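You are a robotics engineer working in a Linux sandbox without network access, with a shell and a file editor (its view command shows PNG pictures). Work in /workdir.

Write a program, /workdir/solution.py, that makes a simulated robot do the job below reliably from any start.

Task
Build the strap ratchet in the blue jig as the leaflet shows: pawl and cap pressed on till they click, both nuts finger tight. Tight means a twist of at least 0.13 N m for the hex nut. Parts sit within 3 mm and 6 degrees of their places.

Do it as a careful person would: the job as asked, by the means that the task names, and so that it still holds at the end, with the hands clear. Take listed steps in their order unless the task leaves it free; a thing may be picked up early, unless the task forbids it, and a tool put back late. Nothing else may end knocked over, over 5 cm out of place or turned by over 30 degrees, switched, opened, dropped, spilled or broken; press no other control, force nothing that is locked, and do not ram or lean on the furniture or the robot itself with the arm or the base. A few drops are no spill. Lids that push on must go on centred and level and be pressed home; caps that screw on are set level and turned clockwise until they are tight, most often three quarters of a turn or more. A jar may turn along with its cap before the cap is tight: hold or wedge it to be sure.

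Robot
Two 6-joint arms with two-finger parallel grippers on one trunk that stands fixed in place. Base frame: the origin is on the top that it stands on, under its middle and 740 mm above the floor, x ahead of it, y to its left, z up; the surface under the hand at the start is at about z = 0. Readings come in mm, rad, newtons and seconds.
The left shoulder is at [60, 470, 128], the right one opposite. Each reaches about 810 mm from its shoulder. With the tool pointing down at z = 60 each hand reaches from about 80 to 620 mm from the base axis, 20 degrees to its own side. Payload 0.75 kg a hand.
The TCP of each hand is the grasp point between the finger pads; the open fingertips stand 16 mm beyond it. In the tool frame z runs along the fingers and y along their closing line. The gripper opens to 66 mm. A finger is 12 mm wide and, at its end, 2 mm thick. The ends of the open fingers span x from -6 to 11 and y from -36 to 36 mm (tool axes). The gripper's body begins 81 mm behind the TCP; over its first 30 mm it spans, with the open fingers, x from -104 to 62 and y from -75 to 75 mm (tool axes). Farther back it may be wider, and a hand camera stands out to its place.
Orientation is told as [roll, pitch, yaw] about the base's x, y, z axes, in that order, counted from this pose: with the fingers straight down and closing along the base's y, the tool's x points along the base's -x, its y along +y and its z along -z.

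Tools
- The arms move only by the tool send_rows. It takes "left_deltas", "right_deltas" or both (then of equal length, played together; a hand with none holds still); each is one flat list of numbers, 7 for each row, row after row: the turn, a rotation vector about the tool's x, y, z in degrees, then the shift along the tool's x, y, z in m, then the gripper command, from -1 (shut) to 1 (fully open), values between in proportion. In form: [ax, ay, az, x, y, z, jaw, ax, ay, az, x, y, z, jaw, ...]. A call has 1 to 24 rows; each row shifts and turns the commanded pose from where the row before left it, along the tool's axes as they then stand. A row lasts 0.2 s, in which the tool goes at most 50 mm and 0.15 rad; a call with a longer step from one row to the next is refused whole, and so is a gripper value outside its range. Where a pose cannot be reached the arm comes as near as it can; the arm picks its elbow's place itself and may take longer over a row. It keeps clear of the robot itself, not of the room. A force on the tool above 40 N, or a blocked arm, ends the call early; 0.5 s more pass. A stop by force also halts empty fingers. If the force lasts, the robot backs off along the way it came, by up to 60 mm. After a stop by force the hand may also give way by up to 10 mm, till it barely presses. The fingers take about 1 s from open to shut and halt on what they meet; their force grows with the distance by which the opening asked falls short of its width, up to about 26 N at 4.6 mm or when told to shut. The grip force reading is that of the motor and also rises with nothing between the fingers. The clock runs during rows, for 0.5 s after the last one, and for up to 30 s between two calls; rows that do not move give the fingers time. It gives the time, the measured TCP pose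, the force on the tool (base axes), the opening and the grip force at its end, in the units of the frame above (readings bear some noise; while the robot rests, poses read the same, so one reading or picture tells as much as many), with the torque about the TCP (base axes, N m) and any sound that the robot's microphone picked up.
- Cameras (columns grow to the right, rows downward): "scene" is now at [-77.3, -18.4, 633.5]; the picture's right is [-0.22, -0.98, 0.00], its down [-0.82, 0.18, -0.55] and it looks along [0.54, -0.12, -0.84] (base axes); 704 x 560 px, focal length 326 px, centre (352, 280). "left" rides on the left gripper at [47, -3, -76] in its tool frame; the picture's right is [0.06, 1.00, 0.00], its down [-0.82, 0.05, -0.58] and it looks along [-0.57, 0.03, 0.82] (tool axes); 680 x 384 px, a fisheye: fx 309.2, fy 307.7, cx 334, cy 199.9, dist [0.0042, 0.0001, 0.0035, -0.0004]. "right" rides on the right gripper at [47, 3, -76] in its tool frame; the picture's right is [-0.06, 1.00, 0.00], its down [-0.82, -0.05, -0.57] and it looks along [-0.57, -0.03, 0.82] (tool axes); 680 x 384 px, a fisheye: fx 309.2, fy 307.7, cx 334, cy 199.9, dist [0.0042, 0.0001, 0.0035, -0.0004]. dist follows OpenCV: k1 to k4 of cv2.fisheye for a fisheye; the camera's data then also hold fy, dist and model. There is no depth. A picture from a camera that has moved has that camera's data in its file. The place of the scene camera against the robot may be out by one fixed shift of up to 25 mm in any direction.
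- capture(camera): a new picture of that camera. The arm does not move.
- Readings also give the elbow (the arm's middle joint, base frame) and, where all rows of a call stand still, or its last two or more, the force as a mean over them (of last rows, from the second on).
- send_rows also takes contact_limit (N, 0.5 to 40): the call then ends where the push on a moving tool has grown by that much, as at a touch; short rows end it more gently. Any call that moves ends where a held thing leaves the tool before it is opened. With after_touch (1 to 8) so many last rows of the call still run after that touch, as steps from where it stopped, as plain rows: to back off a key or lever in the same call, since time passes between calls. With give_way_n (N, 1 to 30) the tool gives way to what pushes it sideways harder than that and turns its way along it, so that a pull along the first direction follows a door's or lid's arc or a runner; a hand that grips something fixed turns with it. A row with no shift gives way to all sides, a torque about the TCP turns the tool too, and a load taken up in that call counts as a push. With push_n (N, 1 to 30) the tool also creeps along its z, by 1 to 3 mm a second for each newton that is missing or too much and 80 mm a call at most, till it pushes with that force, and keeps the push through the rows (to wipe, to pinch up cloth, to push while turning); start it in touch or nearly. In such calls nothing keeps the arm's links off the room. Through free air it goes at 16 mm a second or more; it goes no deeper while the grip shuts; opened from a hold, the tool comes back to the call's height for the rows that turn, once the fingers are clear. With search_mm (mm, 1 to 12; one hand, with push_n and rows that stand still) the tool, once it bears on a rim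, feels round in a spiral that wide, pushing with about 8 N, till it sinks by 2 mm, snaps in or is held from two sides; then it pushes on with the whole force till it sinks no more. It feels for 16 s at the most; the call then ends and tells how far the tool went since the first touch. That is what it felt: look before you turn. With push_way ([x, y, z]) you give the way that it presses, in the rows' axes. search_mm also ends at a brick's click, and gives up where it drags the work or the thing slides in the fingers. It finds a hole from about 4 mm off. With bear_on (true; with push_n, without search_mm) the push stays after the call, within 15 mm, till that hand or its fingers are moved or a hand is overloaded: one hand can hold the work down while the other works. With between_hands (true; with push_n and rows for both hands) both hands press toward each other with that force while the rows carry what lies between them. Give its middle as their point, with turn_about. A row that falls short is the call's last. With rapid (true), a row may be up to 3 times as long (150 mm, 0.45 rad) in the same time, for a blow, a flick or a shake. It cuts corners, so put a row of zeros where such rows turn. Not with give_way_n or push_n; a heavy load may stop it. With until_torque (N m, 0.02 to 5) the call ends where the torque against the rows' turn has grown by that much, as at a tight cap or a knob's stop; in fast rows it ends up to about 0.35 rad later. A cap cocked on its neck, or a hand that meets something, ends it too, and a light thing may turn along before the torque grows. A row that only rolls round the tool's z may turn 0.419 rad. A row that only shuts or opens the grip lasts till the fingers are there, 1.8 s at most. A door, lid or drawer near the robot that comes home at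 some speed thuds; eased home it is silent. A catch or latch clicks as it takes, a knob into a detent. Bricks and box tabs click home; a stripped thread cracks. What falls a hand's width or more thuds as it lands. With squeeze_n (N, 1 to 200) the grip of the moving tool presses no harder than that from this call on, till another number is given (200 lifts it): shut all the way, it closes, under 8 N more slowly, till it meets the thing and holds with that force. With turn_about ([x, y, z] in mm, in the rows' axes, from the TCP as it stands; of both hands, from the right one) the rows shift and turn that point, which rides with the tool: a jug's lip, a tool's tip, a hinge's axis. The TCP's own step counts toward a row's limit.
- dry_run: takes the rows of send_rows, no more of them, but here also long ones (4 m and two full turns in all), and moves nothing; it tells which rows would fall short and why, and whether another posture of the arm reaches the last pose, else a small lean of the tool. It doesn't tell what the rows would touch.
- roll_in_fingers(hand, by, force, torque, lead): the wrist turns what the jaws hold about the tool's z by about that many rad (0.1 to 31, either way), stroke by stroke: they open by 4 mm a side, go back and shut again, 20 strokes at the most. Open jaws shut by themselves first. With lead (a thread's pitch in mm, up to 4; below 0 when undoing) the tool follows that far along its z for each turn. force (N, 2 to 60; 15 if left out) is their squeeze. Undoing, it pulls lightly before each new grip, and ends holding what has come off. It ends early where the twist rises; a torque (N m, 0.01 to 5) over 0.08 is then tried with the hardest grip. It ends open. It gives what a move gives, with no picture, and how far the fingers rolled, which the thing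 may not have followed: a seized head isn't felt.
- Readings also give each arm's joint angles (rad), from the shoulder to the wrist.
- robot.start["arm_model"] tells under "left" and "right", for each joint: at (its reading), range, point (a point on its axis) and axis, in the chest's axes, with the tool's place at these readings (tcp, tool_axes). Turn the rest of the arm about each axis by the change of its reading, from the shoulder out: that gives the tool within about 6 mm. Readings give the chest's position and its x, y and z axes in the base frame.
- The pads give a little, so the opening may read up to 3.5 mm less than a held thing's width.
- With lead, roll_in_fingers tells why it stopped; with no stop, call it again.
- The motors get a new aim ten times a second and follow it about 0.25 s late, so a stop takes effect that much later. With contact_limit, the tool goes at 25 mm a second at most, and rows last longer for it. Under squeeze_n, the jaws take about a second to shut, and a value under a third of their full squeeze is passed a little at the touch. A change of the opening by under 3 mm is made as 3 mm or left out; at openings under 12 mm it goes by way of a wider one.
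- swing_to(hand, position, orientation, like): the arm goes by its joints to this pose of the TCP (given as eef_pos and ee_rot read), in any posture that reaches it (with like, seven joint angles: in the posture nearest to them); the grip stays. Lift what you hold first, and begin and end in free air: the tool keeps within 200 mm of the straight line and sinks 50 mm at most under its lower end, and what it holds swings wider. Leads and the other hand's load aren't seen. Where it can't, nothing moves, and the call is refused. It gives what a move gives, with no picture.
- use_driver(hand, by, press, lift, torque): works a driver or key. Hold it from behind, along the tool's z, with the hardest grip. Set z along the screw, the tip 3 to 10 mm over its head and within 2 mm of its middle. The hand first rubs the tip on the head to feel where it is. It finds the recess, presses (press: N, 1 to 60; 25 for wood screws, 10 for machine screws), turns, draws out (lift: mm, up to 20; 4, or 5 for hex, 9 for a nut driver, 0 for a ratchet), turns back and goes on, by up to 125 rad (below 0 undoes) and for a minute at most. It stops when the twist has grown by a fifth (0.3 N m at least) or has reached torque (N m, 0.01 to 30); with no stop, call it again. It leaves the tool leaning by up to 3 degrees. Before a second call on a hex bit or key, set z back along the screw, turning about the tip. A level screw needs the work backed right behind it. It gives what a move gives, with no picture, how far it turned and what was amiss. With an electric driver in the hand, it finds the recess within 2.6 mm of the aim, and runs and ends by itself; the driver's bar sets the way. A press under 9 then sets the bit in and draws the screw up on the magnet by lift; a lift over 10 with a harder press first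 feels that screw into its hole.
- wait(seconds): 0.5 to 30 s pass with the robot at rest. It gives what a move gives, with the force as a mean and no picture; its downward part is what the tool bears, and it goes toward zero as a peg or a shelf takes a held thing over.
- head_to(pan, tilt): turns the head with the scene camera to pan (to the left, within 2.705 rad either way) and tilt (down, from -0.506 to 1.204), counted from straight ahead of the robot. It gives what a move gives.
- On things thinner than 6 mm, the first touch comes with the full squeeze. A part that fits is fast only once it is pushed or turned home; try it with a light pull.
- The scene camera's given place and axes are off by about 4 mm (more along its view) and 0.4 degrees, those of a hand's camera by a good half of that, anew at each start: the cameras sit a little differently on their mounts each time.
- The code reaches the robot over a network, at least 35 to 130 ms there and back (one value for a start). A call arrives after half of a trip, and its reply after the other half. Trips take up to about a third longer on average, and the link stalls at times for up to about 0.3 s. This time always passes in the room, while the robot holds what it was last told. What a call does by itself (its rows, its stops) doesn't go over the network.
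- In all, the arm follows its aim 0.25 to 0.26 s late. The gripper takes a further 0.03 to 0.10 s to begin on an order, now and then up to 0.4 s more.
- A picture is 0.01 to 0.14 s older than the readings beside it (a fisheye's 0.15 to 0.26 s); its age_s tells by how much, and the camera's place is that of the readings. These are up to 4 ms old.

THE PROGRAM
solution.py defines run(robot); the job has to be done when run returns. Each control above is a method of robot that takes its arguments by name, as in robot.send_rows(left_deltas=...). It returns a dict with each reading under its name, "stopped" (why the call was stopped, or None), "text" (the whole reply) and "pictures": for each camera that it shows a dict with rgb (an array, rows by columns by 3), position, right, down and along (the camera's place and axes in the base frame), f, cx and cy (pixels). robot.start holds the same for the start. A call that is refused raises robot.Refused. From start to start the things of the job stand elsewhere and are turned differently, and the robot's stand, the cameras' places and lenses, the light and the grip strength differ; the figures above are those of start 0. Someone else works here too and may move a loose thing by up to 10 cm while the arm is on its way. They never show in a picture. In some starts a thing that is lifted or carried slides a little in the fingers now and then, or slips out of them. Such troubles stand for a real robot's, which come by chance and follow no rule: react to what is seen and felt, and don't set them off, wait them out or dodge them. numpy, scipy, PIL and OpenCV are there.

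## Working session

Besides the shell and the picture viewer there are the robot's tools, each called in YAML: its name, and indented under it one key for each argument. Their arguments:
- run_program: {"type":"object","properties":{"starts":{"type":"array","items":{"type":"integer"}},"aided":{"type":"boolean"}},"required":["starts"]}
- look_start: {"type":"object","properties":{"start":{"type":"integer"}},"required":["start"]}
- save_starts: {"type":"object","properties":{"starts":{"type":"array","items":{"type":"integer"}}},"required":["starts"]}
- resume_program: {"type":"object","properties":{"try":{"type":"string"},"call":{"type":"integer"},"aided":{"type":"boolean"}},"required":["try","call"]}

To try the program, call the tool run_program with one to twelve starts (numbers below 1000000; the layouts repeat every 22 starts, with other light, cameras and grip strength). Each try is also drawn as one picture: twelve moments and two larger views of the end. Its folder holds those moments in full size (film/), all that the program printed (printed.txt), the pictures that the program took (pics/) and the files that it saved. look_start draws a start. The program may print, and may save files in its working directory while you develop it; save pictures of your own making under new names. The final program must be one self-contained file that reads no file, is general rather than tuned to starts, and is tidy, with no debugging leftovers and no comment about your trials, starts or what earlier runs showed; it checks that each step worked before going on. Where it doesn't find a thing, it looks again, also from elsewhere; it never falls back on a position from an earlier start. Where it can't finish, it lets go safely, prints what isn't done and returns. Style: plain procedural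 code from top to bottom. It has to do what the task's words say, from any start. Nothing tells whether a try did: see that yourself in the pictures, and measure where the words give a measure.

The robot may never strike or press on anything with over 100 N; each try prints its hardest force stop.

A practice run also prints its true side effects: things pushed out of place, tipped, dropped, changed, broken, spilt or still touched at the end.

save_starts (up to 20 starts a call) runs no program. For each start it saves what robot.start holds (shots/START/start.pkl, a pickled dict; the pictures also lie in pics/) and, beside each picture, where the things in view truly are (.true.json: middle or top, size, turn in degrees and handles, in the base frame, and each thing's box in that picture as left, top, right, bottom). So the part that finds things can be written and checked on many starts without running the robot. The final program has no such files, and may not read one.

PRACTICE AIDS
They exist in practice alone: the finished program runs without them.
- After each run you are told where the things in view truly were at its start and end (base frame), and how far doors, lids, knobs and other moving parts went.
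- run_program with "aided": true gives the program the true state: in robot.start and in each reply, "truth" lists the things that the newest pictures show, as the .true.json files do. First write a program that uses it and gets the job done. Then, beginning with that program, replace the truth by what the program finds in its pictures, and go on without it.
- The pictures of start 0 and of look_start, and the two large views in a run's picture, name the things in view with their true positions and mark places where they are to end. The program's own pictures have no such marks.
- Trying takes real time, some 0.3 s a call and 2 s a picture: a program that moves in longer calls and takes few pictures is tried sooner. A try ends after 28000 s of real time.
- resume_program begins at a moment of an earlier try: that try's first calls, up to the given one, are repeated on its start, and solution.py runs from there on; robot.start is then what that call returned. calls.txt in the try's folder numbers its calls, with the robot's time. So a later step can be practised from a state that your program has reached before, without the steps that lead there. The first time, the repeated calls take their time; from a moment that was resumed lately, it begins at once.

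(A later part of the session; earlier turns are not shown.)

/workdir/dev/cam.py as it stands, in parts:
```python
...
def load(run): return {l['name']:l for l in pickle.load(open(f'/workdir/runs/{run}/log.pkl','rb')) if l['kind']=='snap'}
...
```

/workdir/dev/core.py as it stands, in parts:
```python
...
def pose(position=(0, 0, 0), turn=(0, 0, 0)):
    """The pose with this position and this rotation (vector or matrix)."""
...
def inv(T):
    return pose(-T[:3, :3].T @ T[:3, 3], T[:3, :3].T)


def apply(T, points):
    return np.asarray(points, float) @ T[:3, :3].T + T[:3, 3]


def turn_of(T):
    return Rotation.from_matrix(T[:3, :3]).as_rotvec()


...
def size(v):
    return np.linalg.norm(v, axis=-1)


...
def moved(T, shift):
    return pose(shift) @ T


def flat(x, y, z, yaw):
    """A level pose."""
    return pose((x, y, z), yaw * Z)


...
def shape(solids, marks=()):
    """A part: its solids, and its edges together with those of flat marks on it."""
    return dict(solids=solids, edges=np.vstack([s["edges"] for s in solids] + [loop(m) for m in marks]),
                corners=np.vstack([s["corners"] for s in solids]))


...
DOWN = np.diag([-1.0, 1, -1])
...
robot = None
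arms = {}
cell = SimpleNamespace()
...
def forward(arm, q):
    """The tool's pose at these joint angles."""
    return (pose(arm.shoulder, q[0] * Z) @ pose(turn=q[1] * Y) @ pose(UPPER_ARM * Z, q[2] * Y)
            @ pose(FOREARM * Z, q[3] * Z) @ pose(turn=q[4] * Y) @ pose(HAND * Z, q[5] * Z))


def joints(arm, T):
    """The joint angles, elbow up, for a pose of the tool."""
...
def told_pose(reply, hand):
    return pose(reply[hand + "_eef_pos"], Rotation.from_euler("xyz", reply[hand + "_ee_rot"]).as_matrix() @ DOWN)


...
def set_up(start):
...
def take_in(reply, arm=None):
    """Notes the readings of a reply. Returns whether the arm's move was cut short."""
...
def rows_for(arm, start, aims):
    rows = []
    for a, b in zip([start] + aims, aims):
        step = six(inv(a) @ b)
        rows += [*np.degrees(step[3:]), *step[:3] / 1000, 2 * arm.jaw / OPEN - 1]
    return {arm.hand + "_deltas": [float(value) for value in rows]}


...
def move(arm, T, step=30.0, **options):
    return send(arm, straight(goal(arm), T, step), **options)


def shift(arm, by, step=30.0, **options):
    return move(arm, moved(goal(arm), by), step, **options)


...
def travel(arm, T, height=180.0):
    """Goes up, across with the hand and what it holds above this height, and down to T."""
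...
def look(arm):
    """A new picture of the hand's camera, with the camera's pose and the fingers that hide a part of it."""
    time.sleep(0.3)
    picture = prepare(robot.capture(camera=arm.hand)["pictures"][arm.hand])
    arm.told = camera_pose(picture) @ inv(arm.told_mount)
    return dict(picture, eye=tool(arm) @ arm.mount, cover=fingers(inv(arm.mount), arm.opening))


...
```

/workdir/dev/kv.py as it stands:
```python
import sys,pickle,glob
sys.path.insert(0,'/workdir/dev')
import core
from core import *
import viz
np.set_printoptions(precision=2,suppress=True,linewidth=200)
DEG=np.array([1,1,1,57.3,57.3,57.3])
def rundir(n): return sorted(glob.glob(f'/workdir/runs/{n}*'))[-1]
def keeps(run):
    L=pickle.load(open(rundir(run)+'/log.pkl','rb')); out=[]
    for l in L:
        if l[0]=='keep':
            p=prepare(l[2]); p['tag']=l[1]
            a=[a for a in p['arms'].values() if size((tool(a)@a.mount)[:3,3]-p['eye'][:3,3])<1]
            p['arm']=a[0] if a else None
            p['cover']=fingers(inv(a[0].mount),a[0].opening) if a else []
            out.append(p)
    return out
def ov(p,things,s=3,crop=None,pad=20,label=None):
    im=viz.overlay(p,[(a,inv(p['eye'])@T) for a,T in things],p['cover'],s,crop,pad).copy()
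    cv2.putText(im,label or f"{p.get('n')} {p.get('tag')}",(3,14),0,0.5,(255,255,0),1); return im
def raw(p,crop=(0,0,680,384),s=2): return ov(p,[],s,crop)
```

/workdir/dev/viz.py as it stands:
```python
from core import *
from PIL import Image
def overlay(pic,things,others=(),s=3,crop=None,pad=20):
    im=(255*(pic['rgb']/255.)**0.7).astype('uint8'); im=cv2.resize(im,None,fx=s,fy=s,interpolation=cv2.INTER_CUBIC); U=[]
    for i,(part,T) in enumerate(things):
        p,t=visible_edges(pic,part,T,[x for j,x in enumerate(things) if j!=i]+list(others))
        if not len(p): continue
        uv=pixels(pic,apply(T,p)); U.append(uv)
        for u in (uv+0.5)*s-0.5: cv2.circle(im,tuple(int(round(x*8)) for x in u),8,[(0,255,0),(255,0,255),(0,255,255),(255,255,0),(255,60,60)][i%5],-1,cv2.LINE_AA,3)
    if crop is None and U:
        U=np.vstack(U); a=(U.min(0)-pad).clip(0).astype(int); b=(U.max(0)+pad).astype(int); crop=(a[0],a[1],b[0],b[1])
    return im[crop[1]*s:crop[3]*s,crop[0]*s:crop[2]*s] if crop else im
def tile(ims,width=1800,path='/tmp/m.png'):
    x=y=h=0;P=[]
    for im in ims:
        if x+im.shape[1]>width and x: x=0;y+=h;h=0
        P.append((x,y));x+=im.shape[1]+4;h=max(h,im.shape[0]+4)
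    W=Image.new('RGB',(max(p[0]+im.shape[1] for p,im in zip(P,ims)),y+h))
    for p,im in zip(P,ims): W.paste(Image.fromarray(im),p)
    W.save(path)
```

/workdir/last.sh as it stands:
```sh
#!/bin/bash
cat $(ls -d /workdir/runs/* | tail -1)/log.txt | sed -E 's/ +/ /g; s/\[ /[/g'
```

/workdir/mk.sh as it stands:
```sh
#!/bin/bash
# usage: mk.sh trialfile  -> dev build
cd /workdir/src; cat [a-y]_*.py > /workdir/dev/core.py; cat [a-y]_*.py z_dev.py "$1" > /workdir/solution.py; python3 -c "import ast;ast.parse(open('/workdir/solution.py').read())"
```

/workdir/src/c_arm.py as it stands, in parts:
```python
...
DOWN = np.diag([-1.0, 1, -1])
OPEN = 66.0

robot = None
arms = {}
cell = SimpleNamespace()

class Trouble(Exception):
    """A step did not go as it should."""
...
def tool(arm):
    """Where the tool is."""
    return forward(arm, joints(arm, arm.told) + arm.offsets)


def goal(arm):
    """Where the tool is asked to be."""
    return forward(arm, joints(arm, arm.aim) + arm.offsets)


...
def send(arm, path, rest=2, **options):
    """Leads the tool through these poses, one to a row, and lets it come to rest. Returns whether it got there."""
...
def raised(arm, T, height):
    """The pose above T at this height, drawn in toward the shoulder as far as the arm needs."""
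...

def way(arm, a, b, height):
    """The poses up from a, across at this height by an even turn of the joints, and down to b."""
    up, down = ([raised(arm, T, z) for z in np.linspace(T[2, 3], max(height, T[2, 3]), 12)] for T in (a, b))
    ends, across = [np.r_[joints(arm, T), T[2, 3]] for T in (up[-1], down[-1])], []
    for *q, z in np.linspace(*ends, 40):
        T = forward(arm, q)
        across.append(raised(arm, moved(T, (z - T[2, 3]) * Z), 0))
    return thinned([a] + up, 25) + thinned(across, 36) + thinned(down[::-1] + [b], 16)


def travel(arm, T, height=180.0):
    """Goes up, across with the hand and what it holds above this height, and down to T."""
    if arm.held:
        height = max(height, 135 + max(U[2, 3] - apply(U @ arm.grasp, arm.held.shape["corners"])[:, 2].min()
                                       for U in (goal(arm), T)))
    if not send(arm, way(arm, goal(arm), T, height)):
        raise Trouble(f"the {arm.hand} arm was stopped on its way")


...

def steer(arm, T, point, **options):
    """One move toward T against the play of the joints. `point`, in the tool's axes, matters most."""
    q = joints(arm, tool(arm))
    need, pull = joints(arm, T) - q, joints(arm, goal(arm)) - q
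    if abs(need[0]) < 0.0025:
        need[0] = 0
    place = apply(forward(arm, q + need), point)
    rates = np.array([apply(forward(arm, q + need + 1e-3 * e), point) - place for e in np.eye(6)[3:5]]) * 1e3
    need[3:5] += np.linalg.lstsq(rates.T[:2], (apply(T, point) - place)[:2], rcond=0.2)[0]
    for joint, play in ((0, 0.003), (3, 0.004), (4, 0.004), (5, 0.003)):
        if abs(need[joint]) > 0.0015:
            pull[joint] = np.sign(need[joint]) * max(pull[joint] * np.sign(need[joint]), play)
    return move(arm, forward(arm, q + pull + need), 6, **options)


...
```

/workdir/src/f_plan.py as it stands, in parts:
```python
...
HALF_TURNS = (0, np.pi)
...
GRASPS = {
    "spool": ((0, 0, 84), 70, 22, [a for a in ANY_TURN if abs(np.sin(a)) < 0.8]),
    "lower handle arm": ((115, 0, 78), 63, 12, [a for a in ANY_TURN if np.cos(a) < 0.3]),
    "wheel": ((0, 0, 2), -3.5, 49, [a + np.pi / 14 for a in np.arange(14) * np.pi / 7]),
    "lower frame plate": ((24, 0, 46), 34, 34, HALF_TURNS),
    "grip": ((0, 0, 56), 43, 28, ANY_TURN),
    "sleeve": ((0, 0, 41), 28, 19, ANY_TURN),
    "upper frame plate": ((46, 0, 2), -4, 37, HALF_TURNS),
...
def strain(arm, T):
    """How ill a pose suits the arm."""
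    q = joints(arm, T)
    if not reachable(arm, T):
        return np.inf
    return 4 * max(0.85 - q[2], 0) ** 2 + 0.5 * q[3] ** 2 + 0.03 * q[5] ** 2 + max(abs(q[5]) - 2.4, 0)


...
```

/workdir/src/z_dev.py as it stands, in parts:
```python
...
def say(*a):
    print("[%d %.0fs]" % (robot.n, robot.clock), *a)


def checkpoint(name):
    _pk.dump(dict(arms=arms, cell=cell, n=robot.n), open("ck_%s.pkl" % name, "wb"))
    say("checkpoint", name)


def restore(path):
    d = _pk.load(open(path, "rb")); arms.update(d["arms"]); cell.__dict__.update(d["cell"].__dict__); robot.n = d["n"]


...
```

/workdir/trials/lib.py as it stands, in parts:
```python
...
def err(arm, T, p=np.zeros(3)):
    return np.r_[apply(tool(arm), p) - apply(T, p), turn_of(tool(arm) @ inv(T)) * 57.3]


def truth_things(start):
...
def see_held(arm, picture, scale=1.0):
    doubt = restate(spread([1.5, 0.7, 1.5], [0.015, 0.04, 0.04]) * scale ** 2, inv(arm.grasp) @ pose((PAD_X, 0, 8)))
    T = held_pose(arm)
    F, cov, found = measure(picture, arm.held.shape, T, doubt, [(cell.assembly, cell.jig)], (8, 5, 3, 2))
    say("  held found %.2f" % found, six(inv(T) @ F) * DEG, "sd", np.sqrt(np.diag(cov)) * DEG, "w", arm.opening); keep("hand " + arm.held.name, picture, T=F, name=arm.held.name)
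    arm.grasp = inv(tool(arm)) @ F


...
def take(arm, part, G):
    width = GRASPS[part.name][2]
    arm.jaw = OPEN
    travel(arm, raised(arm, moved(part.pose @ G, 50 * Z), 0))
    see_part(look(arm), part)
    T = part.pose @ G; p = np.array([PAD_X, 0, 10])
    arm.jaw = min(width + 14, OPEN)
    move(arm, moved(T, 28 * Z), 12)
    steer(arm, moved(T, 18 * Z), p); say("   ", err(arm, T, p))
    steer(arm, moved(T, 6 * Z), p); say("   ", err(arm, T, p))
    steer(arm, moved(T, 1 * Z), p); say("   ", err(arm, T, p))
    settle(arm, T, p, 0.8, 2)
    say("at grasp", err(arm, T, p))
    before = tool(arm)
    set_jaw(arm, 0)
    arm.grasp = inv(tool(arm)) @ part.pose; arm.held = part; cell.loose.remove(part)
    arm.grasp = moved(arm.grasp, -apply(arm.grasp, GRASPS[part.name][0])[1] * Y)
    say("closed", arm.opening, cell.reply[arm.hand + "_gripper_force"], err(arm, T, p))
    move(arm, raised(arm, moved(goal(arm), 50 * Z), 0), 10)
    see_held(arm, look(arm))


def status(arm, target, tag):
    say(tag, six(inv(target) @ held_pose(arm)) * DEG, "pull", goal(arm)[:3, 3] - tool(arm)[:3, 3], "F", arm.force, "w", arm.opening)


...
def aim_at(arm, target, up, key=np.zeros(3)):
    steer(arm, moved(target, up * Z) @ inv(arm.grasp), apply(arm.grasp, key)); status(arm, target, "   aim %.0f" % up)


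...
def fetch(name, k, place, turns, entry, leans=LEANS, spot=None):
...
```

```bash
/workdir/last.sh
```

```text
[30 61s] ===== spool right tilt 10 [1. 0.84 0.85 0.05 1.3 -0.32]
[33 68s] seen spool found 0.90 [-2.79 -0.65 0.59 0.2 0.18 -0.32]
[35 71s] [-0.68 0.33 15.13 0.05 0.37 0.08]
[36 72s] [-0.32 0.64 5.83 0.23 0.14 -0.17]
[37 74s] [0.77 0.16 2.55 0.17 -0.26 0.14]
[37 74s] at grasp [0.77 0.16 2.55 0.17 -0.26 0.14]
[38 75s] closed 21.2 26.1 [0.77 0.06 2.45 0.17 -0.26 0.14]
[40 77s] held found 0.85 [-0.21 0.28 0.53 0.34 0.52 0.04] sd [0.13 0.09 0.21 0.06 0.12 0.22] w 21.2
[42 82s] held found 0.88 [0.15 -0.12 0.54 0.01 0.18 0.14] sd [0.1 0.07 0.18 0.05 0.1 0.19] w 21.2
[42 82s] jig found 0.82 [-0.67 -0.32 1.17 0. 0. 0.11] sd [0.1 0.08 0.22 0.18 0.13 0.08]
[43 84s] aim 24 [2.37 0.32 23.81 -0.04 -0.2 -0.04] pull [-0.68 0.36 21.4 ] F [6.9 11.7 -3.3] w 21.2
[44 85s] aim 18 [-0.61 0.69 20.77 0.08 0.42 -0.01] pull [-0.92 0.43 19.22] F [13. 19.5 1.5] w 21.2
[45 85s] held found 0.86 [0.09 -0.03 0.05 -0.01 -0.03 -0.01] sd [0.11 0.07 0.19 0.05 0.1 0.21] w 21.2
[45 85s] jig found 0.87 [-0.73 -0.54 1.5 0. 0. 0.12] sd [0.1 0.08 0.25 0.18 0.14 0.08]
[46 87s] aim 14 [0.21 2.51 20.32 0.45 0.28 0.3 ] pull [0.77 -0.52 13.16] F [5.7 9.2 -0.9] w 21.2
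[47 89s] aim 12 [-0.61 0.06 13.89 0.05 0.52 -0.17] pull [-0.18 0.52 10.85] F [-5.1 -7.7 -7.7] w 21.2
[48 90s] aim 13 [1.61 -0.92 14.41 -0.21 0.06 -0.23] pull [-0.01 1.08 9.76] F [-6.5 -11.1 -7.5] w 21.2
[49 91s] aim 14 [0.07 -0.13 18.9 -0.02 0.3 0.03] pull [0.38 1.43 4.9 ] F [-11. -16.2 -10. ] w 21.2
[49 91s] checkpoint hover_spool
[50 92s] down [-0.5 0.12 18.99 0.02 0.41 0.04] pull [0.19 1.03 1.8 ] F [-2. -2.5 -1.1] w 21.2
[51 94s] down [-2.22 1.53 18.79 0.29 0.74 0.13] pull [-0.8 -0.18 -1.03] F [4.3 6.1 3. ] w 21.2
[52 95s] down [-2.98 1.61 17.28 0.34 0.91 0.25] pull [-0.79 -0.69 -2.53] F [3.9 4.7 3.6] w 21.2
[53 95s] checkpoint stall
Traceback (most recent call last):
 File "solution.py", line 885, in run
 trial()
 ~~~~~^^
 File "solution.py", line 1077, in trial
 for step in STEPS: step()
 ~~~~^^
 File "solution.py", line 1063, in <lambda>
 lambda: fit("spool", 0, flat(0, 0, 14, 0), HALF_TURNS, 9.5),
 ~~~^^^^^^^^^^^^^^^^^^^^^^^^^^^^^^^^^^^^^^^^^^^^^^^^
 File "solution.py", line 1053, in fit
 keep("stall", look(arm)); cell.target = target; cell.place = place; checkpoint("stall"); raise Trouble("stalled")
 ^^^^^^^^^^^^^^^^^^^^^^^^
<run_path>.Trouble: stalled

[53 95s] end wall 30 cpu 1
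```

```bash
cd /workdir/dev && cat > fr.py <<'EOF'
from kv import *
def jac(arm,q):
    T=forward(arm,q); J=[]
    for e in np.eye(6):
        U=forward(arm,q+1e-5*e); J.append(np.r_[(U[:3,3]-T[:3,3])/1000,turn_of(U@inv(T))]/1e-5)
    return np.array(J).T
def series(run,ck=None):
    L=pickle.load(open(rundir(run)+'/log.pkl','rb'))
    if ck: A=pickle.load(open(ck,'rb'))['arms']
    else: core.set_up(L[0][2]); A=core.arms
    aim={h:A[h].aim for h in A}; out=[]
    for l in L[1:]:
        if l[0] not in('send_rows','wait'): continue
        r=l[2]
        for h in A:
            rows=l[1].get(h+'_deltas'); path=[aim[h]]
            if rows is not None:
                for x in np.reshape(rows,(-1,7)): aim[h]=aim[h]@pose(x[3:6]*1000,np.radians(x[:3])); path.append(aim[h])
            bad=bool(r['stopped']) or any('out of reach' in k for k in r)
            if bad and rows is not None: aim[h]=told_pose(r,h)
            q=np.delete(r[h+'_joint angles'],2); J=jac(A[h],q)
            out.append(dict(h=h,moved=rows is not None,bad=bad,q=q,qi=joints(A[h],told_pose(r,h)),c=joints(A[h],aim[h]),path=[joints(A[h],T) for T in path],tau=J.T@np.r_[r[h+'_force'],r[h+'_wrist_torque']],T=told_pose(r,h),t=r['clock'],w=r[h+'_width'],kind=l[0],arm=A[h]))
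    return out
if __name__=='__main__':
    S=[s for s in series('014','/workdir/runs/009_start17/ck_cal.pkl') if s['h']=='right']
    q=np.array([s['q'] for s in S]);c=np.array([s['c'] for s in S]);tau=np.array([s['tau'] for s in S]);qi=np.array([s['qi'] for s in S])
    print('ik-read',(qi-q).mean(0)*1000,(qi-q).std(0)*1000)
    for j in range(6):
        A=np.c_[q[:,j]-c[:,j],np.ones(len(q))]; k=np.linalg.lstsq(A,tau[:,j],rcond=None)[0]; print(j,k,'res',(A@k-tau[:,j]).std(),'tau range',tau[:,j].min(),tau[:,j].max())
    for s in S[4::3][16:50]: print((s['c']-S[4]['c'])*1000,(s['q']-S[4]['q'])*1000,s['tau'])
EOF
python3 fr.py | sed -E 's/ +/ /g'
```

```text
ik-read [ 0.52 194.87 -194. -0.08 -1.89 1.36] [0.61 1.37 2.63 0.79 1.77 0.77]
0 [25.43 0.05] res 0.2788804588779852 tau range -0.6630988755506624 0.7145905673719881
1 [30.51 5.77] res 1.321435107507673 tau range -2.537642074048069 3.236746707057582
2 [-23.16 4.42] res 2.939941252346331 tau range -5.687055425434622 5.830269309595008
3 [4.34 0.02] res 0.10906709187039759 tau range -0.30222980542755806 0.2767901726036507
4 [102.19 -0.79] res 2.3412925871701353 tau range -5.20179647034046 5.00501202787093
5 [4.08 0.02] res 0.026376690240907903 tau range -0.07322629447054112 0.06863521852774127
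[-4. -0. 0. -0. 0. 0.] [ -1. 23. -33. 0. 21. 0.] [ 0.71 -0.27 0.31 0.19 0.58 -0.03]
[-4. 30. 0. -0. 0. 0.] [ -3. 47. -26. -2. 14. 0.] [-0.13 1.05 4.38 -0.12 3.91 0.04]
[-4. 34. 0. 0. 0. 0.] [ -3. 49. -24. -2. 14. 0.] [-0.09 -1.51 -1. -0.06 0.04 0.02]
[-4. 36. 0. 0. 0. 0.] [ -3. 49. -23. -2. 9. 0.] [ 0.3 -1.82 -2.05 0.08 -0.94 0.04]
[-4. 38. 0. 0. 0. 0.] [ -3. 49. -16. -4. 9. 0.] [-0.43 -1.66 -2.13 -0.1 -1.12 -0.01]
[-4. 39. 0. 0. 0. 0.] [ -3. 51. -16. -4. 9. 0.] [-0.08 -0.4 0.12 0.01 0.45 -0. ]
[-4. 32.6 0. 0. 0. 0. ] [ -3. 51. -21. -4. 14. 0.] [ 0.21 1.43 4.5 -0.02 3.81 0. ]
[-4. 26.2 0. 0. 0. 0. ] [ -3. 52. -24. -4. 13. 0.] [-0.06 -0.89 -1.2 0. -0.63 -0.01]
[-4. 19.8 0. 0. 0. -0. ] [ -3. 52. -24. -4. 13. 0.] [ 0.08 0.06 0.45 0.02 0.37 -0. ]
[-4. 13.4 0. 0. 0. -0. ] [ -3. 51. -24. 0. 13. 0.] [ 0.44 0.01 -1.78 0.13 -1.85 0.04]
[-4. 7. 0. 0. 0. 0.] [ -3. 51. -26. -2. 16. 0.] [-0.08 0.74 -0.38 0.04 -0.86 -0.03]
[-4. 0.6 0. 0. 0. -0. ] [ -3. 49. -31. 0. 18. 0.] [-0.02 -0.35 -3.65 -0.04 -3.57 0.02]
[-4. -5.8 0. 0. 0. -0. ] [ -3. 47. -31. 0. 18. 0.] [-0.19 1.9 0.63 -0.15 -0.58 0.03]
[ -4. -21.8 0. 0. 0. -0. ] [ -3. 37. -33. -2. 20. 0.] [-0.18 0.52 -1.87 -0.07 -2.29 0. ]
[ -4. -23.8 0. 0. 0. -0. ] [ -3. 32. -31. -2. 20. 0.] [ 0.42 0.45 -2.83 0.2 -3.32 0.01]
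[ -4. -25.8 0. 0. 0. -0. ] [ -5. 30. -31. -2. 20. 0.] [ 0.42 1.02 -2.33 0.16 -3.13 0. ]
[ -4. -26.8 0. 0. 0. -0. ] [ -3. 28. -35. -2. 21. 0.] [-0.32 2.76 2.04 -0.13 0.34 0.04]
[ -4. -26.8 30. 0. 0. -0. ] [-3. 21. 5. -2. 11. 0.] [-0.48 -0.61 -4.89 -0.16 -4.72 -0.02]
[ -4. -26.8 34. 0. 0. -0. ] [-3. 21. 5. -2. 13. 0.] [-0.32 0.82 -1.17 -0.08 -1.78 0.02]
[ -4. -26.8 36. 0. 0. -0. ] [-3. 19. 12. -2. 11. 0.] [-0.22 -0.65 -4.74 0. -4.41 -0.01]
[ -4. -26.8 38. 0. 0. -0. ] [-3. 14. 30. -2. 0. 0.] [-0.04 2.34 1.41 -0.05 -0.13 0.03]
[ -4. -26.8 39. 0. 0. -0. ] [-3. 12. 30. -2. 2. 0.] [ 0.12 -0.41 -3.16 -0.02 -3.03 0.02]
[ -4. -26.8 35. -0. 0. -0. ] [-3. 12. 12. -2. 13. 0.] [-0.2 0.66 -0.2 -0.12 -0.63 0.03]
[ -4. -26.8 31. 0. 0. -0. ] [-3. 12. -7. -2. 23. 0.] [-0.1 2.04 3.81 -0.13 2.64 -0.02]
[ -4. -26.8 27. 0. 0. -0. ] [-3. 12. -7. 2. 20. 0.] [ 0.42 0.03 -0.92 0.09 -0.94 0.02]
[ -4. -26.8 23. 0. 0. -0. ] [ -3. 11. -17. 2. 25. 0.] [-0.16 -1.29 -3.39 -0.02 -2.67 0.02]
[ -4. -26.8 19. 0. 0. -0. ] [ -3. 11. -24. 2. 28. 0.] [0.26 1. 1.8 0.07 1.32 0.02]
[ -4. -26.8 15. -0. 0. -0. ] [-3. 11. -3. 0. 7. 0.] [ 0.19 -0.4 -2.95 0.15 -2.81 -0.01]
[ -4. -26.8 11. -0. 0. -0. ] [-3. 9. -2. 0. 6. 0.] [ 0.13 -0.62 -2.74 0.12 -2.48 0.03]
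[ -4. -26.8 1. 0. 0. -0. ] [ -3. 9. -12. 0. 13. 0.] [0.3 1.68 1.8 0.03 0.9 0.01]
[ -4. -26.8 -1. -0. 0. -0. ] [ -5. 9. -30. 2. 18. 0.] [0.71 1.99 3.64 0.23 2.55 0.05]
[ -4. -26.8 -3. 0. 0. -0. ] [ -5. 9. -31. 2. 18. 0.] [-0.02 2.02 3.25 -0.09 2.11 0.01]
[ -4. -26.8 -4. 0. 0. -0. ] [ -5. 9. -42. 2. 25. 0.] [ 0.04 -0.95 -1.51 0.04 -0.94 0.01]
[ -4. -26.8 -4. 40. 0. -0. ] [ -5. 7. -37. 38. 20. 0.] [0.61 1.69 2.26 0.13 1.35 0. ]
```

```bash
cd /workdir && cat > trials/t5.py <<'EOF'


def trial():
    restore("/workdir/runs/009_start17/ck_cal.pkl"); cell.built = []
    arm = arms["right"]
    for P in ((335, -20, 135), (300, -140, 135)):
        T = pose(P, Rotation.from_euler("z", 0.9).as_matrix() @ DOWN)
        travel(arm, T); print(joints(arm, T))
        def run(tag, f, n=10, rest=1):
            Q = []
            for k in range(n):
                a = arm.aim @ f(k)
                take_in(robot.send_rows(**rows_for(arm, arm.aim, [a] * (1 + rest))), arm); arm.aim = a
                q = np.delete(cell.reply["right_joint angles"], 2) + [0, .1949, -.194, 0, -.002, 0]
                Q.append(np.r_[(q - joints(arm, a)) * 1000, (arm.told[:3, 3] - a[:3, 3]) @ np.array([[.6, .8, 0], [-.8, .6, 0], [0, 0, 1]]).T])
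            Q = np.array(Q); print(tag)
            for j, nm in ((1, "q1"), (2, "q2"), (4, "q4"), (6, "r"), (8, "z")): print("   ", nm, " ".join(("%.0f" if j < 6 else "%.1f") % x for x in Q[:, j]))
        run("zero", lambda k: np.eye(4))
        run("roll", lambda k: pose(turn=0.002 * Z))
        run("down1", lambda k: pose(1.0 * Z), 14)
        run("down1 long", lambda k: pose(1.0 * Z), 10, 5)
        run("side", lambda k: pose(0.5 * Y))
        run("tiny", lambda k: pose(0.02 * Y))
    print(robot.dry_run(**rows_for(arm, arm.aim, [arm.aim @ pose(3 * Z)])))
EOF
cat trials/lib.py trials/t5.py > /tmp/t.py; ./mk.sh /tmp/t.py
```

```text
(no output)
```

resume_program:
  try: "009_start17"
  call: 30

```text
start 17: the program ran to its end; ended at 216 s after 132 calls; force stops 0; side effects: none; picture: runs/016_start17/film.png
truly, at the start (base frame, mm): slotted spool middle [438.0, -43.0, 49.0], turned -127.0 degrees; lower handle arm middle [404.0, 322.0, 67.0], turned -81.0 degrees; toothed wheel middle [350.0, -240.0, 23.0], turned -90.0 degrees; lower frame plate middle [331.0, 306.0, 59.0], turned -81.0 degrees; spacer sleeve middle [260.0, 35.0, 27.0], turned 105.0 degrees; handle grip middle [177.0, -396.0, 35.0], turned -3.0 degrees; upper frame plate middle [257.0, 295.0, 28.0], turned -81.0 degrees; toothed wheel middle [350.0, -340.0, 23.0], turned -90.0 degrees; upper handle arm middle [182.0, 289.0, 23.0], turned -81.0 degrees; locking pawl middle [563.0, -358.0, 7.0], turned 120.0 degrees; spool cap middle [176.0, -323.0, 7.0], turned -126.0 degrees; hex nut middle [265.0, -264.0, 15.0], turned -56.0 degrees; hex nut middle [451.0, 8.0, 6.0], turned 116.0 degrees; plate rest middle [296.0, 304.0, 11.0], turned -81.0 degrees;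 ratchet parts board middle [350.0, -300.0, 14.0], turned -90.0 degrees; leaflet middle [630.0, -64.0, 133.0], turned -90.0 degrees
truly, at the end (base frame, mm): slotted spool middle [438.0, -43.0, 49.0], turned -127.0 degrees; lower handle arm middle [404.0, 322.0, 67.0], turned -81.0 degrees; toothed wheel middle [350.0, -240.0, 23.0], turned -90.0 degrees; lower frame plate middle [331.0, 306.0, 59.0], turned -81.0 degrees; spacer sleeve middle [260.0, 35.0, 27.0], turned 105.0 degrees; handle grip middle [177.0, -396.0, 35.0], turned -3.0 degrees; upper frame plate middle [257.0, 295.0, 28.0], turned -81.0 degrees; toothed wheel middle [350.0, -340.0, 23.0], turned -90.0 degrees; upper handle arm middle [182.0, 289.0, 23.0], turned -81.0 degrees; locking pawl middle [563.0, -358.0, 7.0], turned 120.0 degrees; spool cap middle [176.0, -323.0, 7.0], turned -126.0 degrees; hex nut middle [265.0, -264.0, 15.0], turned -56.0 degrees; hex nut middle [451.0, 8.0, 6.0], turned 116.0 degrees; ratchet parts board middle [350.0, -300.0, 14.0], turned -90.0 degrees; leaflet middle [630.0, -64.0, 133.0], turned -90.0 degrees; plate rest middle [296.0, 304.0, 11.0], turned -81.0 degrees
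 3.5 3.2 3.2 3.1 3.0 2.9
{'stopped': None, 'text': 'every row is in reach', 'every row is in reach': '', 'pictures': {}}
[162 216s] end wall 89 cpu 1
```

```bash
/workdir/last.sh
```

```text
[1.02 0.84 0.73 0. 1.58 0.12]
zero
 q1 3 3 3 3 3 3 3 3 3 3
 q2 8 8 10 10 10 10 12 12 12 12
 q4 -5 -7 -7 -7 -7 -7 -7 -7 -7 -7
 r -0.5 -0.6 -0.7 -0.7 -0.7 -0.8 -0.9 -0.9 -0.9 -0.9
 z -4.4 -4.5 -4.6 -4.6 -4.6 -4.7 -4.7 -4.7 -4.7 -4.7
roll
 q1 3 3 3 3 1 1 1 1 3 3
 q2 12 12 10 10 10 8 8 3 2 2
 q4 -7 -7 -7 -7 -7 -7 -7 2 2 2
 r -0.9 -0.9 -0.8 -0.7 -0.6 -0.4 -0.1 -0.3 -0.2 -0.4
 z -4.7 -4.5 -4.3 -4.1 -3.9 -3.8 -3.8 -2.0 -1.7 -1.7
down1
 q1 4 4 4 4 4 4 4 4 4 3 3 3 3 3
 q2 -2 -5 -9 -9 -12 -13 -12 -13 -8 -10 -8 -9 -12 -15
 q4 5 6 7 5 8 6 4 7 6 7 5 7 10 10
 r -0.4 -0.2 0.4 1.3 1.2 1.4 1.4 1.3 0.6 0.7 0.7 0.7 0.7 1.5
 z -0.7 0.2 1.1 1.0 1.7 2.0 1.7 2.4 0.4 1.2 0.4 1.1 1.9 2.6
down1 long
 q1 3 3 2 2 4 4 4 3 3 3
 q2 -11 -10 -10 -8 -11 -14 -10 -11 -9 -5
 q4 6 5 6 5 8 8 5 5 5 3
 r 1.1 1.3 1.0 0.8 0.8 1.2 1.0 1.0 0.9 0.3
 z 1.7 1.5 1.1 1.0 1.9 2.1 1.2 1.6 1.2 0.1
side
 q1 2 2 2 1 1 1 0 -0 -0 -1
 q2 -2 -1 -1 -0 1 1 2 1 1 2
 q4 2 0 -0 -0 -1 -1 -1 -2 -2 -2
 r 0.2 0.1 -0.0 0.0 0.0 0.1 0.2 0.2 -0.2 -0.1
 z -0.2 -0.3 -0.4 -0.4 -0.4 -0.4 -0.4 -0.3 -0.2 -0.2
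tiny
 q1 -1 0 0 0 0 0 0 0 0 0
 q2 2 2 1 1 1 1 1 1 1 1
 q4 -2 -2 -2 -2 -2 -2 -2 -2 -2 -2
 r -0.2 -0.0 0.1 0.1 0.1 0.3 0.3 0.3 0.4 0.4
 z -0.2 -0.2 -0.2 -0.2 -0.2 -0.3 -0.3 -0.3 -0.4 -0.4
[0.94 0.4 1.43 0. 1.32 0.04]
zero
 q1 1 1 1 1 1 1 1 1 1 1
 q2 -11 -11 -11 -9 -9 -9 -7 -7 -7 -7
 q4 11 9 9 9 9 9 9 9 9 9
 r 1.6 1.6 1.0 0.9 0.7 0.7 0.7 0.6 0.5 0.5
 z 3.0 2.7 2.6 2.4 2.2 2.1 2.2 2.0 1.9 1.9
roll
 q1 1 1 1 1 1 1 1 1 -1 -1
 q2 -7 -5 -4 -4 -4 -2 -2 -0 -0 -0
 q4 7 2 2 2 2 -0 -0 -3 -3 -3
 r 0.5 1.3 1.2 1.0 0.8 0.6 0.6 0.8 0.7 0.6
 z 1.8 1.1 0.9 0.8 0.8 0.6 0.5 0.2 0.1 0.0
down1
 q1 -1 -2 -3 -4 -5 -6 -6 -7 -8 -9 -10 -9 -10 -11
 q2 -0 -2 -4 -4 -2 -2 -2 -4 -4 -4 -4 -3 -5 -5
 q4 -2 -2 -3 0 -2 -1 -3 -1 -1 -3 -0 -3 -1 -2
 r 0.8 1.3 1.6 1.7 0.9 1.1 1.3 1.5 1.4 2.0 1.8 1.5 1.6 1.8
 z 0.8 1.4 2.0 2.7 2.1 2.9 3.3 4.0 4.3 4.4 5.1 4.9 5.6 6.1
down1 long
 q1 -12 -13 -13 -14 -15 -14 -15 -16 -15 -14
 q2 -6 -6 -5 -3 3 1 3 1 -0 -0
 q4 -1 1 -2 -3 -5 -4 -6 -3 -2 -4
 r 1.9 2.0 2.2 2.0 0.8 0.7 0.9 0.7 1.0 1.5
 z 6.3 6.8 6.9 6.0 4.7 5.3 5.3 5.8 6.1 6.0
side
 q1 -14 -14 -14 -14 -14 -13 -14 -14 -14 -14
 q2 -0 -0 2 2 3 3 3 5 5 6
 q4 -4 -4 -4 -4 -4 -4 -4 -4 -5 -5
 r 1.3 1.0 0.8 0.8 0.6 0.5 0.3 0.3 0.3 0.2
 z 5.7 5.4 5.2 5.0 4.8 4.6 4.2 4.4 4.3 4.2
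tiny
 q1 -14 -14 -14 -12 -12 -12 -12 -12 -12 -12
 q2 6 6 6 6 6 6 6 6 6 6
 q4 -5 -5 -5 -5 -5 -5 -5 -5 -5 -5
 r 0.0 0.0 -0.0 -0.1 -0.1 -0.0 -0.1 -0.1 -0.1 -0.1
 z 4.0 3.8 3.7 3.6 3.5 3.2 3.2 3.1 3.0 2.9
{'stopped': None, 'text': 'every row is in reach', 'every row is in reach': '', 'pictures': {}}
[162 216s] end wall 89 cpu 1
```

```bash
cd /workdir && cat > trials/t5.py <<'EOF'


def trial():
    restore("/workdir/runs/015_start17/ck_stall.pkl")
    arm = arms["right"]; target = cell.target
    status(arm, target, "start")
    def feel(n=10, mm=4):
        down = arm.aim[:3, :3].T @ -Z
        r = robot.send_rows(**rows_for(arm, arm.aim, [arm.aim] * 3), push_n=n, search_mm=mm, push_way=[float(x) for x in down]); take_in(r, arm)
        print({k: v for k, v in r.items() if not k.startswith(("left", "right", "chest", "head", "text", "pictures"))})
        status(arm, target, "felt")
        take_in(robot.wait(seconds=0.5)); status(arm, target, "wait")
        see_held(arm, look(arm)); status(arm, target, "seen")
    feel()
    shift(arm, 30 * Z, 5); status(arm, target, "up")
    for off in ((2, 0, 0), (0, 2, 0), (-1.5, -1.5, 0)):
        arm.aim = arm.told
        move(arm, moved(target, 40 * Z) @ inv(arm.grasp), 5); status(arm, target, "up")
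        U = moved(target, off)
        for up in (22, 16, 13): aim_at(arm, U, up)
        status(arm, target, "start")
        feel()
        shift(arm, 30 * Z, 5); status(arm, target, "up")
EOF
cat trials/lib.py trials/t5.py > /tmp/t.py; ./mk.sh /tmp/t.py
```

```text
(no output)
```

resume_program:
  try: "015_start17"
  call: 53

```text
start 17: the program ran to its end; ended at 202 s after 28 calls; force stops 0; side effects: rt spool is still touched; picture: runs/017_start17/film.png
truly, at the start (base frame, mm): slotted spool middle [438.0, -43.0, 49.0], turned -127.0 degrees; lower handle arm middle [404.0, 322.0, 67.0], turned -81.0 degrees; toothed wheel middle [350.0, -240.0, 23.0], turned -90.0 degrees; lower frame plate middle [331.0, 306.0, 59.0], turned -81.0 degrees; spacer sleeve middle [260.0, 35.0, 27.0], turned 105.0 degrees; handle grip middle [177.0, -396.0, 35.0], turned -3.0 degrees; upper frame plate middle [257.0, 295.0, 28.0], turned -81.0 degrees; toothed wheel middle [350.0, -340.0, 23.0], turned -90.0 degrees; upper handle arm middle [182.0, 289.0, 23.0], turned -81.0 degrees; locking pawl middle [563.0, -358.0, 7.0], turned 120.0 degrees; spool cap middle [176.0, -323.0, 7.0], turned -126.0 degrees; hex nut middle [265.0, -264.0, 15.0], turned -56.0 degrees; hex nut middle [451.0, 8.0, 6.0], turned 116.0 degrees; plate rest middle [296.0, 304.0, 11.0], turned -81.0 degrees; ratchet parts board middle [350.0, -300.0, 14.0], turned -90.0 degrees; leaflet middle [630.0, -64.0, 133.0], turned -90.0 degrees
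truly, at the end (base frame, mm): slotted spool middle [346.0, -3.0, 78.0], turned -86.0 degrees; lower handle arm middle [404.0, 322.0, 67.0], turned -81.0 degrees; toothed wheel middle [350.0, -240.0, 23.0], turned -90.0 degrees; lower frame plate middle [331.0, 306.0, 59.0], turned -81.0 degrees; spacer sleeve middle [260.0, 35.0, 27.0], turned 105.0 degrees; handle grip middle [177.0, -396.0, 35.0], turned -3.0 degrees; upper frame plate middle [257.0, 295.0, 28.0], turned -81.0 degrees; toothed wheel middle [350.0, -340.0, 23.0], turned -90.0 degrees; upper handle arm middle [182.0, 289.0, 23.0], turned -81.0 degrees; spool cap middle [176.0, -323.0, 7.0], turned -126.0 degrees; hex nut middle [265.0, -264.0, 15.0], turned -56.0 degrees; hex nut middle [451.0, 8.0, 6.0], turned 116.0 degrees; leaflet middle [630.0, -64.0, 133.0], turned -90.0 degrees; ratchet parts board middle [350.0, -300.0, 14.0], turned -90.0 degrees; plate rest middle [296.0, 304.0, 11.0], turned -81.0 degrees
3 13.1 11.9] w 21.4
[81 202s] up [ 8.3  -5.56  5.2  -1.18 -1.29  3.1 ] pull [ 0.55  1.97 24.52] F [-4.8 -8.3 -7.7] w 21.4
[81 202s] end wall 89 cpu 1
```

```bash
/workdir/last.sh
```

```text
[53 95s] start [-4.17 0.27 17.31 0.42 0.93 0.16] pull [0.68 -1.84 -2.57] F [3.9 4.7 3.6] w 21.2
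{'stopped': None, 'clock': 112.7, 'the right tool went since the first touch': [0.2, 5.7, -3.0]}
[54 113s] felt [-11.91 4.09 6.25 1.62 2.53 -0.62] pull [-1.32 -7.11 8.43] F [-8.5 -15.3 9.4] w 21.4
[55 114s] wait [-12.01 4.09 6.25 1.62 2.53 -0.62] pull [-1.32 -7.21 8.43] F [-4.9 -11.5 10.3] w 21.4
[56 114s] held found 0.77 [8.49 -2.07 3.75 -1.64 -5.91 3.52] sd [0.12 0.07 0.26 0.07 0.14 0.21] w 21.4
[56 114s] seen [-5.15 0.58 10.03 0.12 -3.31 2.82] pull [0.06 -8.8 7.95] F [-4.9 -11.5 10.3] w 21.4
[57 117s] up [1.28 -6.22 14.7 -1.66 -5.58 3.28] pull [4.36 -5.82 33.79] F [-10.4 -16.5 -7.5] w 21.4
[58 119s] up [0.28 -3.08 23.62 -1.05 -1.51 0.27] pull [1.54 -1.98 16.57] F [12.1 19.6 0. ] w 21.4
[59 120s] aim 22 [0.24 -0.31 22.83 -0.03 0.02 -0.19] pull [1.76 -1.73 15.73] F [11.5 18.8 -0.1] w 21.4
[60 122s] aim 16 [-1.02 2.01 18.72 0.44 0.51 0.15] pull [0.48 -1.83 12.98] F [10.8 16.1 0.1] w 21.4
[61 123s] aim 13 [-1.1 0.07 16.39 -0.05 0.63 -0.11] pull [-0.14 -1.5 9.67] F [8.5 12.5 0.3] w 21.4
[61 123s] start [-1.1 2.07 16.39 -0.05 0.63 -0.11] pull [-0.14 -1.5 9.67] F [8.5 12.5 0.3] w 21.4
{'stopped': None, 'clock': 140.7, 'the right tool went since the first touch': [0.8, 2.1, -2.9]}
[62 141s] felt [-9.91 6.04 5.8 1.51 4. -1.89] pull [-1.81 -5.26 20.18] F [6. 13.9 15.1] w 21.4
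[63 142s] wait [-9.78 5.96 5.8 1.52 4.05 -1.66] pull [-1.71 -5.06 20.19] F [5.5 12.9 15.8] w 21.4
[64 142s] held found 0.89 [4.06 -1.25 3.95 -1.04 -3.15 1.93] sd [0.1 0.07 0.16 0.06 0.11 0.2 ] w 21.4
[64 142s] seen [-6.48 2.92 9.84 0.55 0.94 0.18] pull [-0.07 -5.97 19.76] F [5.5 12.9 15.8] w 21.4
[65 145s] up [8.87 0.36 13.65 -1.01 -1.9 0.02] pull [0.21 5.33 46.23] F [-8.6 -11. -7.7] w 21.4
[66 147s] up [1.13 2.25 31.4 -0.55 -1.03 0.01] pull [-3.04 -0.35 8.7 ] F [-3.8 -6.9 -9.4] w 21.4
[67 148s] aim 22 [-1.05 1.42 22.55 -0.19 -0.12 0. ] pull [-5.13 -1.31 8.21] F [9.8 15.2 -0.6] w 21.4
[68 150s] aim 16 [0.11 -1.04 13.34 -0.42 -0.08 -0.41] pull [-4.68 -1.37 10.95] F [11.5 17.5 -1. ] w 21.4
[69 151s] aim 13 [-0.3 0.06 12.14 -0.01 0.06 -0.11] pull [-3.38 -2.5 11.68] F [11.4 16.9 -0.6] w 21.4
[69 151s] start [-2.3 0.07 12.14 -0.01 0.06 -0.11] pull [-3.38 -2.5 11.68] F [11.4 16.9 -0.6] w 21.4
{'stopped': None, 'clock': 169.3, 'the right tool went since the first touch': [-0.1, -4.0, -3.6]}
[70 169s] felt [-4.52 4.09 5.7 1.82 3.64 0.15] pull [-4.79 0.39 18.04] F [-4.2 -2. 5.6] w 21.4
[71 170s] wait [-4.52 4.09 5.7 1.82 3.64 0.15] pull [-4.79 0.39 18.04] F [-4.1 -2.3 5.9] w 21.4
[72 170s] held found 0.48 [-0.02 -2.95 0.72 -2.49 -0.01 1.99] sd [0.19 0.13 0.29 0.12 0.19 0.33] w 21.4
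[72 170s] seen [-5.87 -0.29 6.85 -0.59 3.63 2.19] pull [-3.35 -0.93 17.52] F [-4.1 -2.3 5.9] w 21.4
[73 173s] up [8.32 -0.07 12.9 -1.76 0.65 2.35] pull [-5.18 8.99 41.56] F [-6.3 -8.5 -7.5] w 21.4
[74 176s] up [-0.75 2.68 41.49 0.16 0.45 -0.42] pull [-2.47 -0.11 -1.52] F [-6.8 -10.2 -7.5] w 21.4
[75 177s] aim 22 [-5.24 3.81 30.52 0.92 1. -0.15] pull [-4.03 -2.46 -9.44] F [5.5 7.1 2.9] w 21.4
[76 179s] aim 16 [-0.75 0.82 20.3 0.6 0.26 0.15] pull [-4.17 -2.59 -13.49] F [1.3 2.7 1.8] w 21.4
[77 180s] aim 13 [-0.67 0.24 14.85 -0.04 0.27 0.25] pull [-2.35 -3.9 -15.17] F [0.9 2.3 2.8] w 21.4
[77 180s] start [0.83 -1.27 14.85 -0.04 0.27 0.25] pull [-2.35 -3.9 -15.17] F [0.9 2.3 2.8] w 21.4
{'stopped': None, 'clock': 198.2, 'the right tool went since the first touch': [-0.7, 3.7, -3.7]}
[78 198s] felt [-7.09 -0.06 2.56 0.58 2.16 -0.7 ] pull [-2.72 -9.13 -2.95] F [6.6 14.1 13.3] w 21.4
[79 199s] wait [-6.67 -0.12 2.45 0.46 2.15 -0.77] pull [-2.83 -8.72 -2.84] F [7.3 13.1 11.9] w 21.4
[80 199s] held found 0.50 [-0.25 0.21 -0.09 -0.04 -0.27 3.73] sd [0.23 0.17 0.33 0.16 0.22 0.31] w 21.4
[80 199s] seen [-8.13 -1.22 3.03 0.52 1.89 2.89] pull [-1.47 -9.87 -3.5 ] F [7.3 13.1 11.9] w 21.4
[81 202s] up [8.3 -5.56 5.2 -1.18 -1.29 3.1 ] pull [0.55 1.97 24.52] F [-4.8 -8.3 -7.7] w 21.4
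[81 202s] end wall 89 cpu 1
```

```bash
cd /workdir && python3 - <<'EOF'
s=open('src/c_arm.py').read()
a=s.index('def steer')
s=s[:a]+'''def arrive(arm, T, far=True):
    """Comes down to T so that every joint has taken up its play in a known direction."""
    q = joints(arm, T)
    before = forward(arm, q - RUN_UP)
    if far:
        travel(arm, before, rest=0)
    else:
        move(arm, before, 15, rest=0)
    if not send(arm, [forward(arm, q - k * RUN_UP) for k in (0.7, 0.45, 0.25, 0.1, 0)]):
        raise Trouble(f"the {arm.hand} arm was stopped on its way down")
    arm.middle = joints(arm, goal(arm)) - joints(arm, tool(arm)) - np.sign(RUN_UP) * PLAY


def steer(arm, T, point, **options):
    """One small move toward T against the play of the joints. `point`, in the tool's axes, matters most."""
    def miss(q):
        U = forward(arm, q)
        return np.r_[apply(T, point) - apply(U, point), turn_of(T @ inv(U))] / [0.15, 0.15, 0.7, 0.006, 0.006, 0.003]

    q = joints(arm, tool(arm))
    rates = np.array([miss(q) - miss(q + 1e-4 * e) for e in np.eye(6)]).T * 1e4
    pull, need = joints(arm, goal(arm)) - q, np.linalg.solve(rates, miss(q))
    still = np.zeros(6, bool)
    still[0] = abs(need[0]) < 0.002 or (abs(need[0]) < 0.004 and need[0] * (pull - arm.middle)[0] < 0)
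    still[1] = -0.012 < need[1] < 0.001
    need = np.linalg.lstsq(np.vstack([rates * ~still, 20 * np.eye(6)]), np.r_[miss(q), np.zeros(6)], rcond=None)[0]
    way = np.sign(need) * (np.abs(need) > 0.0008)
    pull += way * np.maximum(PLAY - way * (pull - arm.middle), 0)
    done = move(arm, forward(arm, q + pull + need), 5, **options)
    went = joints(arm, tool(arm)) - q
    sure = (went * way > np.maximum(0.5 * np.abs(need), 0.3 * PLAY))
    arm.middle[sure] = (pull + need - went - way * PLAY)[sure]
    if cell.verbose: print("      need", (need * 1e3).round(1), "went", (went * 1e3).round(1), "pull", ((pull + need - went) * 1e3).round(1))
    return done
'''
s=s.replace('''def travel(arm, T, height=180.0):''','''def travel(arm, T, height=180.0, rest=2):''').replace('''way(arm, goal(arm), T, height)):''','''route(arm, goal(arm), T, height), rest):''').replace('def way(arm','def route(arm')
s=s.replace('''OPEN = 66.0
''','''OPEN = 66.0
PLAY = np.array([2.8, 20, 8, 3.5, 5.5, 3.5]) / 1000
RUN_UP = np.array([15, 70, 40, 20, -40, 20]) / 1000
''').replace('cell = SimpleNamespace()','cell = SimpleNamespace(verbose=False)')
open('src/c_arm.py','w').write(s)
s=open('src/f_plan.py').read()
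s=s.replace('"spool": ((0, 0, 84), 70,','"spool": ((0, 0, 36), 24,').replace('((115, 0, 78), 63,','((115, 0, 28), 16,').replace('((0, 0, 56), 43,','((0, 0, 30), 18,').replace('((0, 0, 41), 28,','((0, 0, 28), 16,')
s=s.replace('4 * max(0.85 - q[2], 0) ** 2','3 * max(1.2 - q[2], 0) ** 2')
open('src/f_plan.py','w').write(s)
s=open('trials/lib.py').read()
a=s.index('    move(arm, moved(T, 28 * Z), 12)'); b=s.index('    say("at grasp"')
s=s[:a]+'''    arrive(arm, moved(T, 8 * Z), False); say("   ", err(arm, T, p))
    for _ in range(5):
        e = err(arm, T, p)
        if size(e[:2]) < 1 and e[2] < 1.3: break
        steer(arm, moved(T, max(min(e[2] - 5, 3), 0) * Z), p); say("   ", err(arm, T, p))
'''+s[b:]
s=s.replace('travel(arm, raised(arm, moved(part.pose @ G, 50 * Z), 0))','travel(arm, raised(arm, moved(part.pose @ G, max(50, part.shape["corners"][:, 2].max() - G[2, 3] + 30) * Z), 0))')
open('trials/lib.py','w').write(s)
EOF
cat > trials/t5.py <<'EOF'


def trial():
    restore("/workdir/runs/009_start17/ck_cal.pkl"); truth_things(17)
    arm, place = fetch("spool", 0, flat(0, 0, 14, 0), HALF_TURNS, 9.5)
    target = cell.jig @ moved(place, 20 * Z); rng = np.random.default_rng(0); cell.verbose = True
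    for k in range(5):
        U = moved(target, np.r_[rng.normal(0, 3, 2), 0])
        arrive(arm, moved(U, 14 * Z) @ inv(arm.grasp), k == 0); status(arm, U, "arrived")
        if k == 0: checkpoint("held")
        U = moved(U, np.r_[rng.normal(0, 1, 2), 0])
        for up in (14, 10, 7, 4, 2, 0, -3): aim_at(arm, U, up)
EOF
sed -i 's/, "pull", goal(arm)\[:3, 3\] - tool(arm)\[:3, 3\], "F", arm.force, "w", arm.opening)/, "pull", (goal(arm)[:3, 3] - tool(arm)[:3, 3]).round(1))/' trials/lib.py
cat trials/lib.py trials/t5.py > /tmp/t.py; ./mk.sh /tmp/t.py
```

```text
(no output)
```

resume_program:
  try: "009_start17"
  call: 30

```text
start 17: the program ran to its end; ended at 143 s after 55 calls; force stops 0; side effects: rt spool is still touched; rt spool does not stay where it was left; picture: runs/018_start17/film.png
truly, at the start (base frame, mm): slotted spool middle [438.0, -43.0, 49.0], turned -127.0 degrees; lower handle arm middle [404.0, 322.0, 67.0], turned -81.0 degrees; toothed wheel middle [350.0, -240.0, 23.0], turned -90.0 degrees; lower frame plate middle [331.0, 306.0, 59.0], turned -81.0 degrees; spacer sleeve middle [260.0, 35.0, 27.0], turned 105.0 degrees; handle grip middle [177.0, -396.0, 35.0], turned -3.0 degrees; upper frame plate middle [257.0, 295.0, 28.0], turned -81.0 degrees; toothed wheel middle [350.0, -340.0, 23.0], turned -90.0 degrees; upper handle arm middle [182.0, 289.0, 23.0], turned -81.0 degrees; locking pawl middle [563.0, -358.0, 7.0], turned 120.0 degrees; spool cap middle [176.0, -323.0, 7.0], turned -126.0 degrees; hex nut middle [265.0, -264.0, 15.0], turned -56.0 degrees; hex nut middle [451.0, 8.0, 6.0], turned 116.0 degrees; plate rest middle [296.0, 304.0, 11.0], turned -81.0 degrees; ratchet parts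 board middle [350.0, -300.0, 14.0], turned -90.0 degrees; leaflet middle [630.0, -64.0, 133.0], turned -90.0 degrees
truly, at the end (base frame, mm): slotted spool middle [348.0, 0.0, 82.0], turned -90.0 degrees; lower handle arm middle [404.0, 322.0, 67.0], turned -81.0 degrees; toothed wheel middle [350.0, -240.0, 23.0], turned -90.0 degrees; lower frame plate middle [331.0, 306.0, 59.0], turned -81.0 degrees; spacer sleeve middle [260.0, 35.0, 27.0], turned 105.0 degrees; handle grip middle [177.0, -396.0, 35.0], turned -3.0 degrees; upper frame plate middle [257.0, 295.0, 28.0], turned -81.0 degrees; toothed wheel middle [350.0, -340.0, 23.0], turned -90.0 degrees; upper handle arm middle [182.0, 289.0, 23.0], turned -81.0 degrees; spool cap middle [176.0, -323.0, 7.0], turned -126.0 degrees; hex nut middle [265.0, -264.0, 15.0], turned -56.0 degrees; hex nut middle [451.0, 8.0, 6.0], turned 116.0 degrees; leaflet middle [630.0, -64.0, 133.0], turned -90.0 degrees; ratchet parts board middle [350.0, -300.0, 14.0], turned -90.0 degrees; plate rest middle [296.0, 304.0, 11.0], turned -81.0 degrees
ull [  0.4   3.3   7.6   7.  -13.9  -2.6]
[85 143s]    aim -3 [ 0.67 -0.01 -1.96 -0.4   0.07 -0.29] pull [-0.7  0.9 -3.5]
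[85 143s] end wall 59 cpu 1
```

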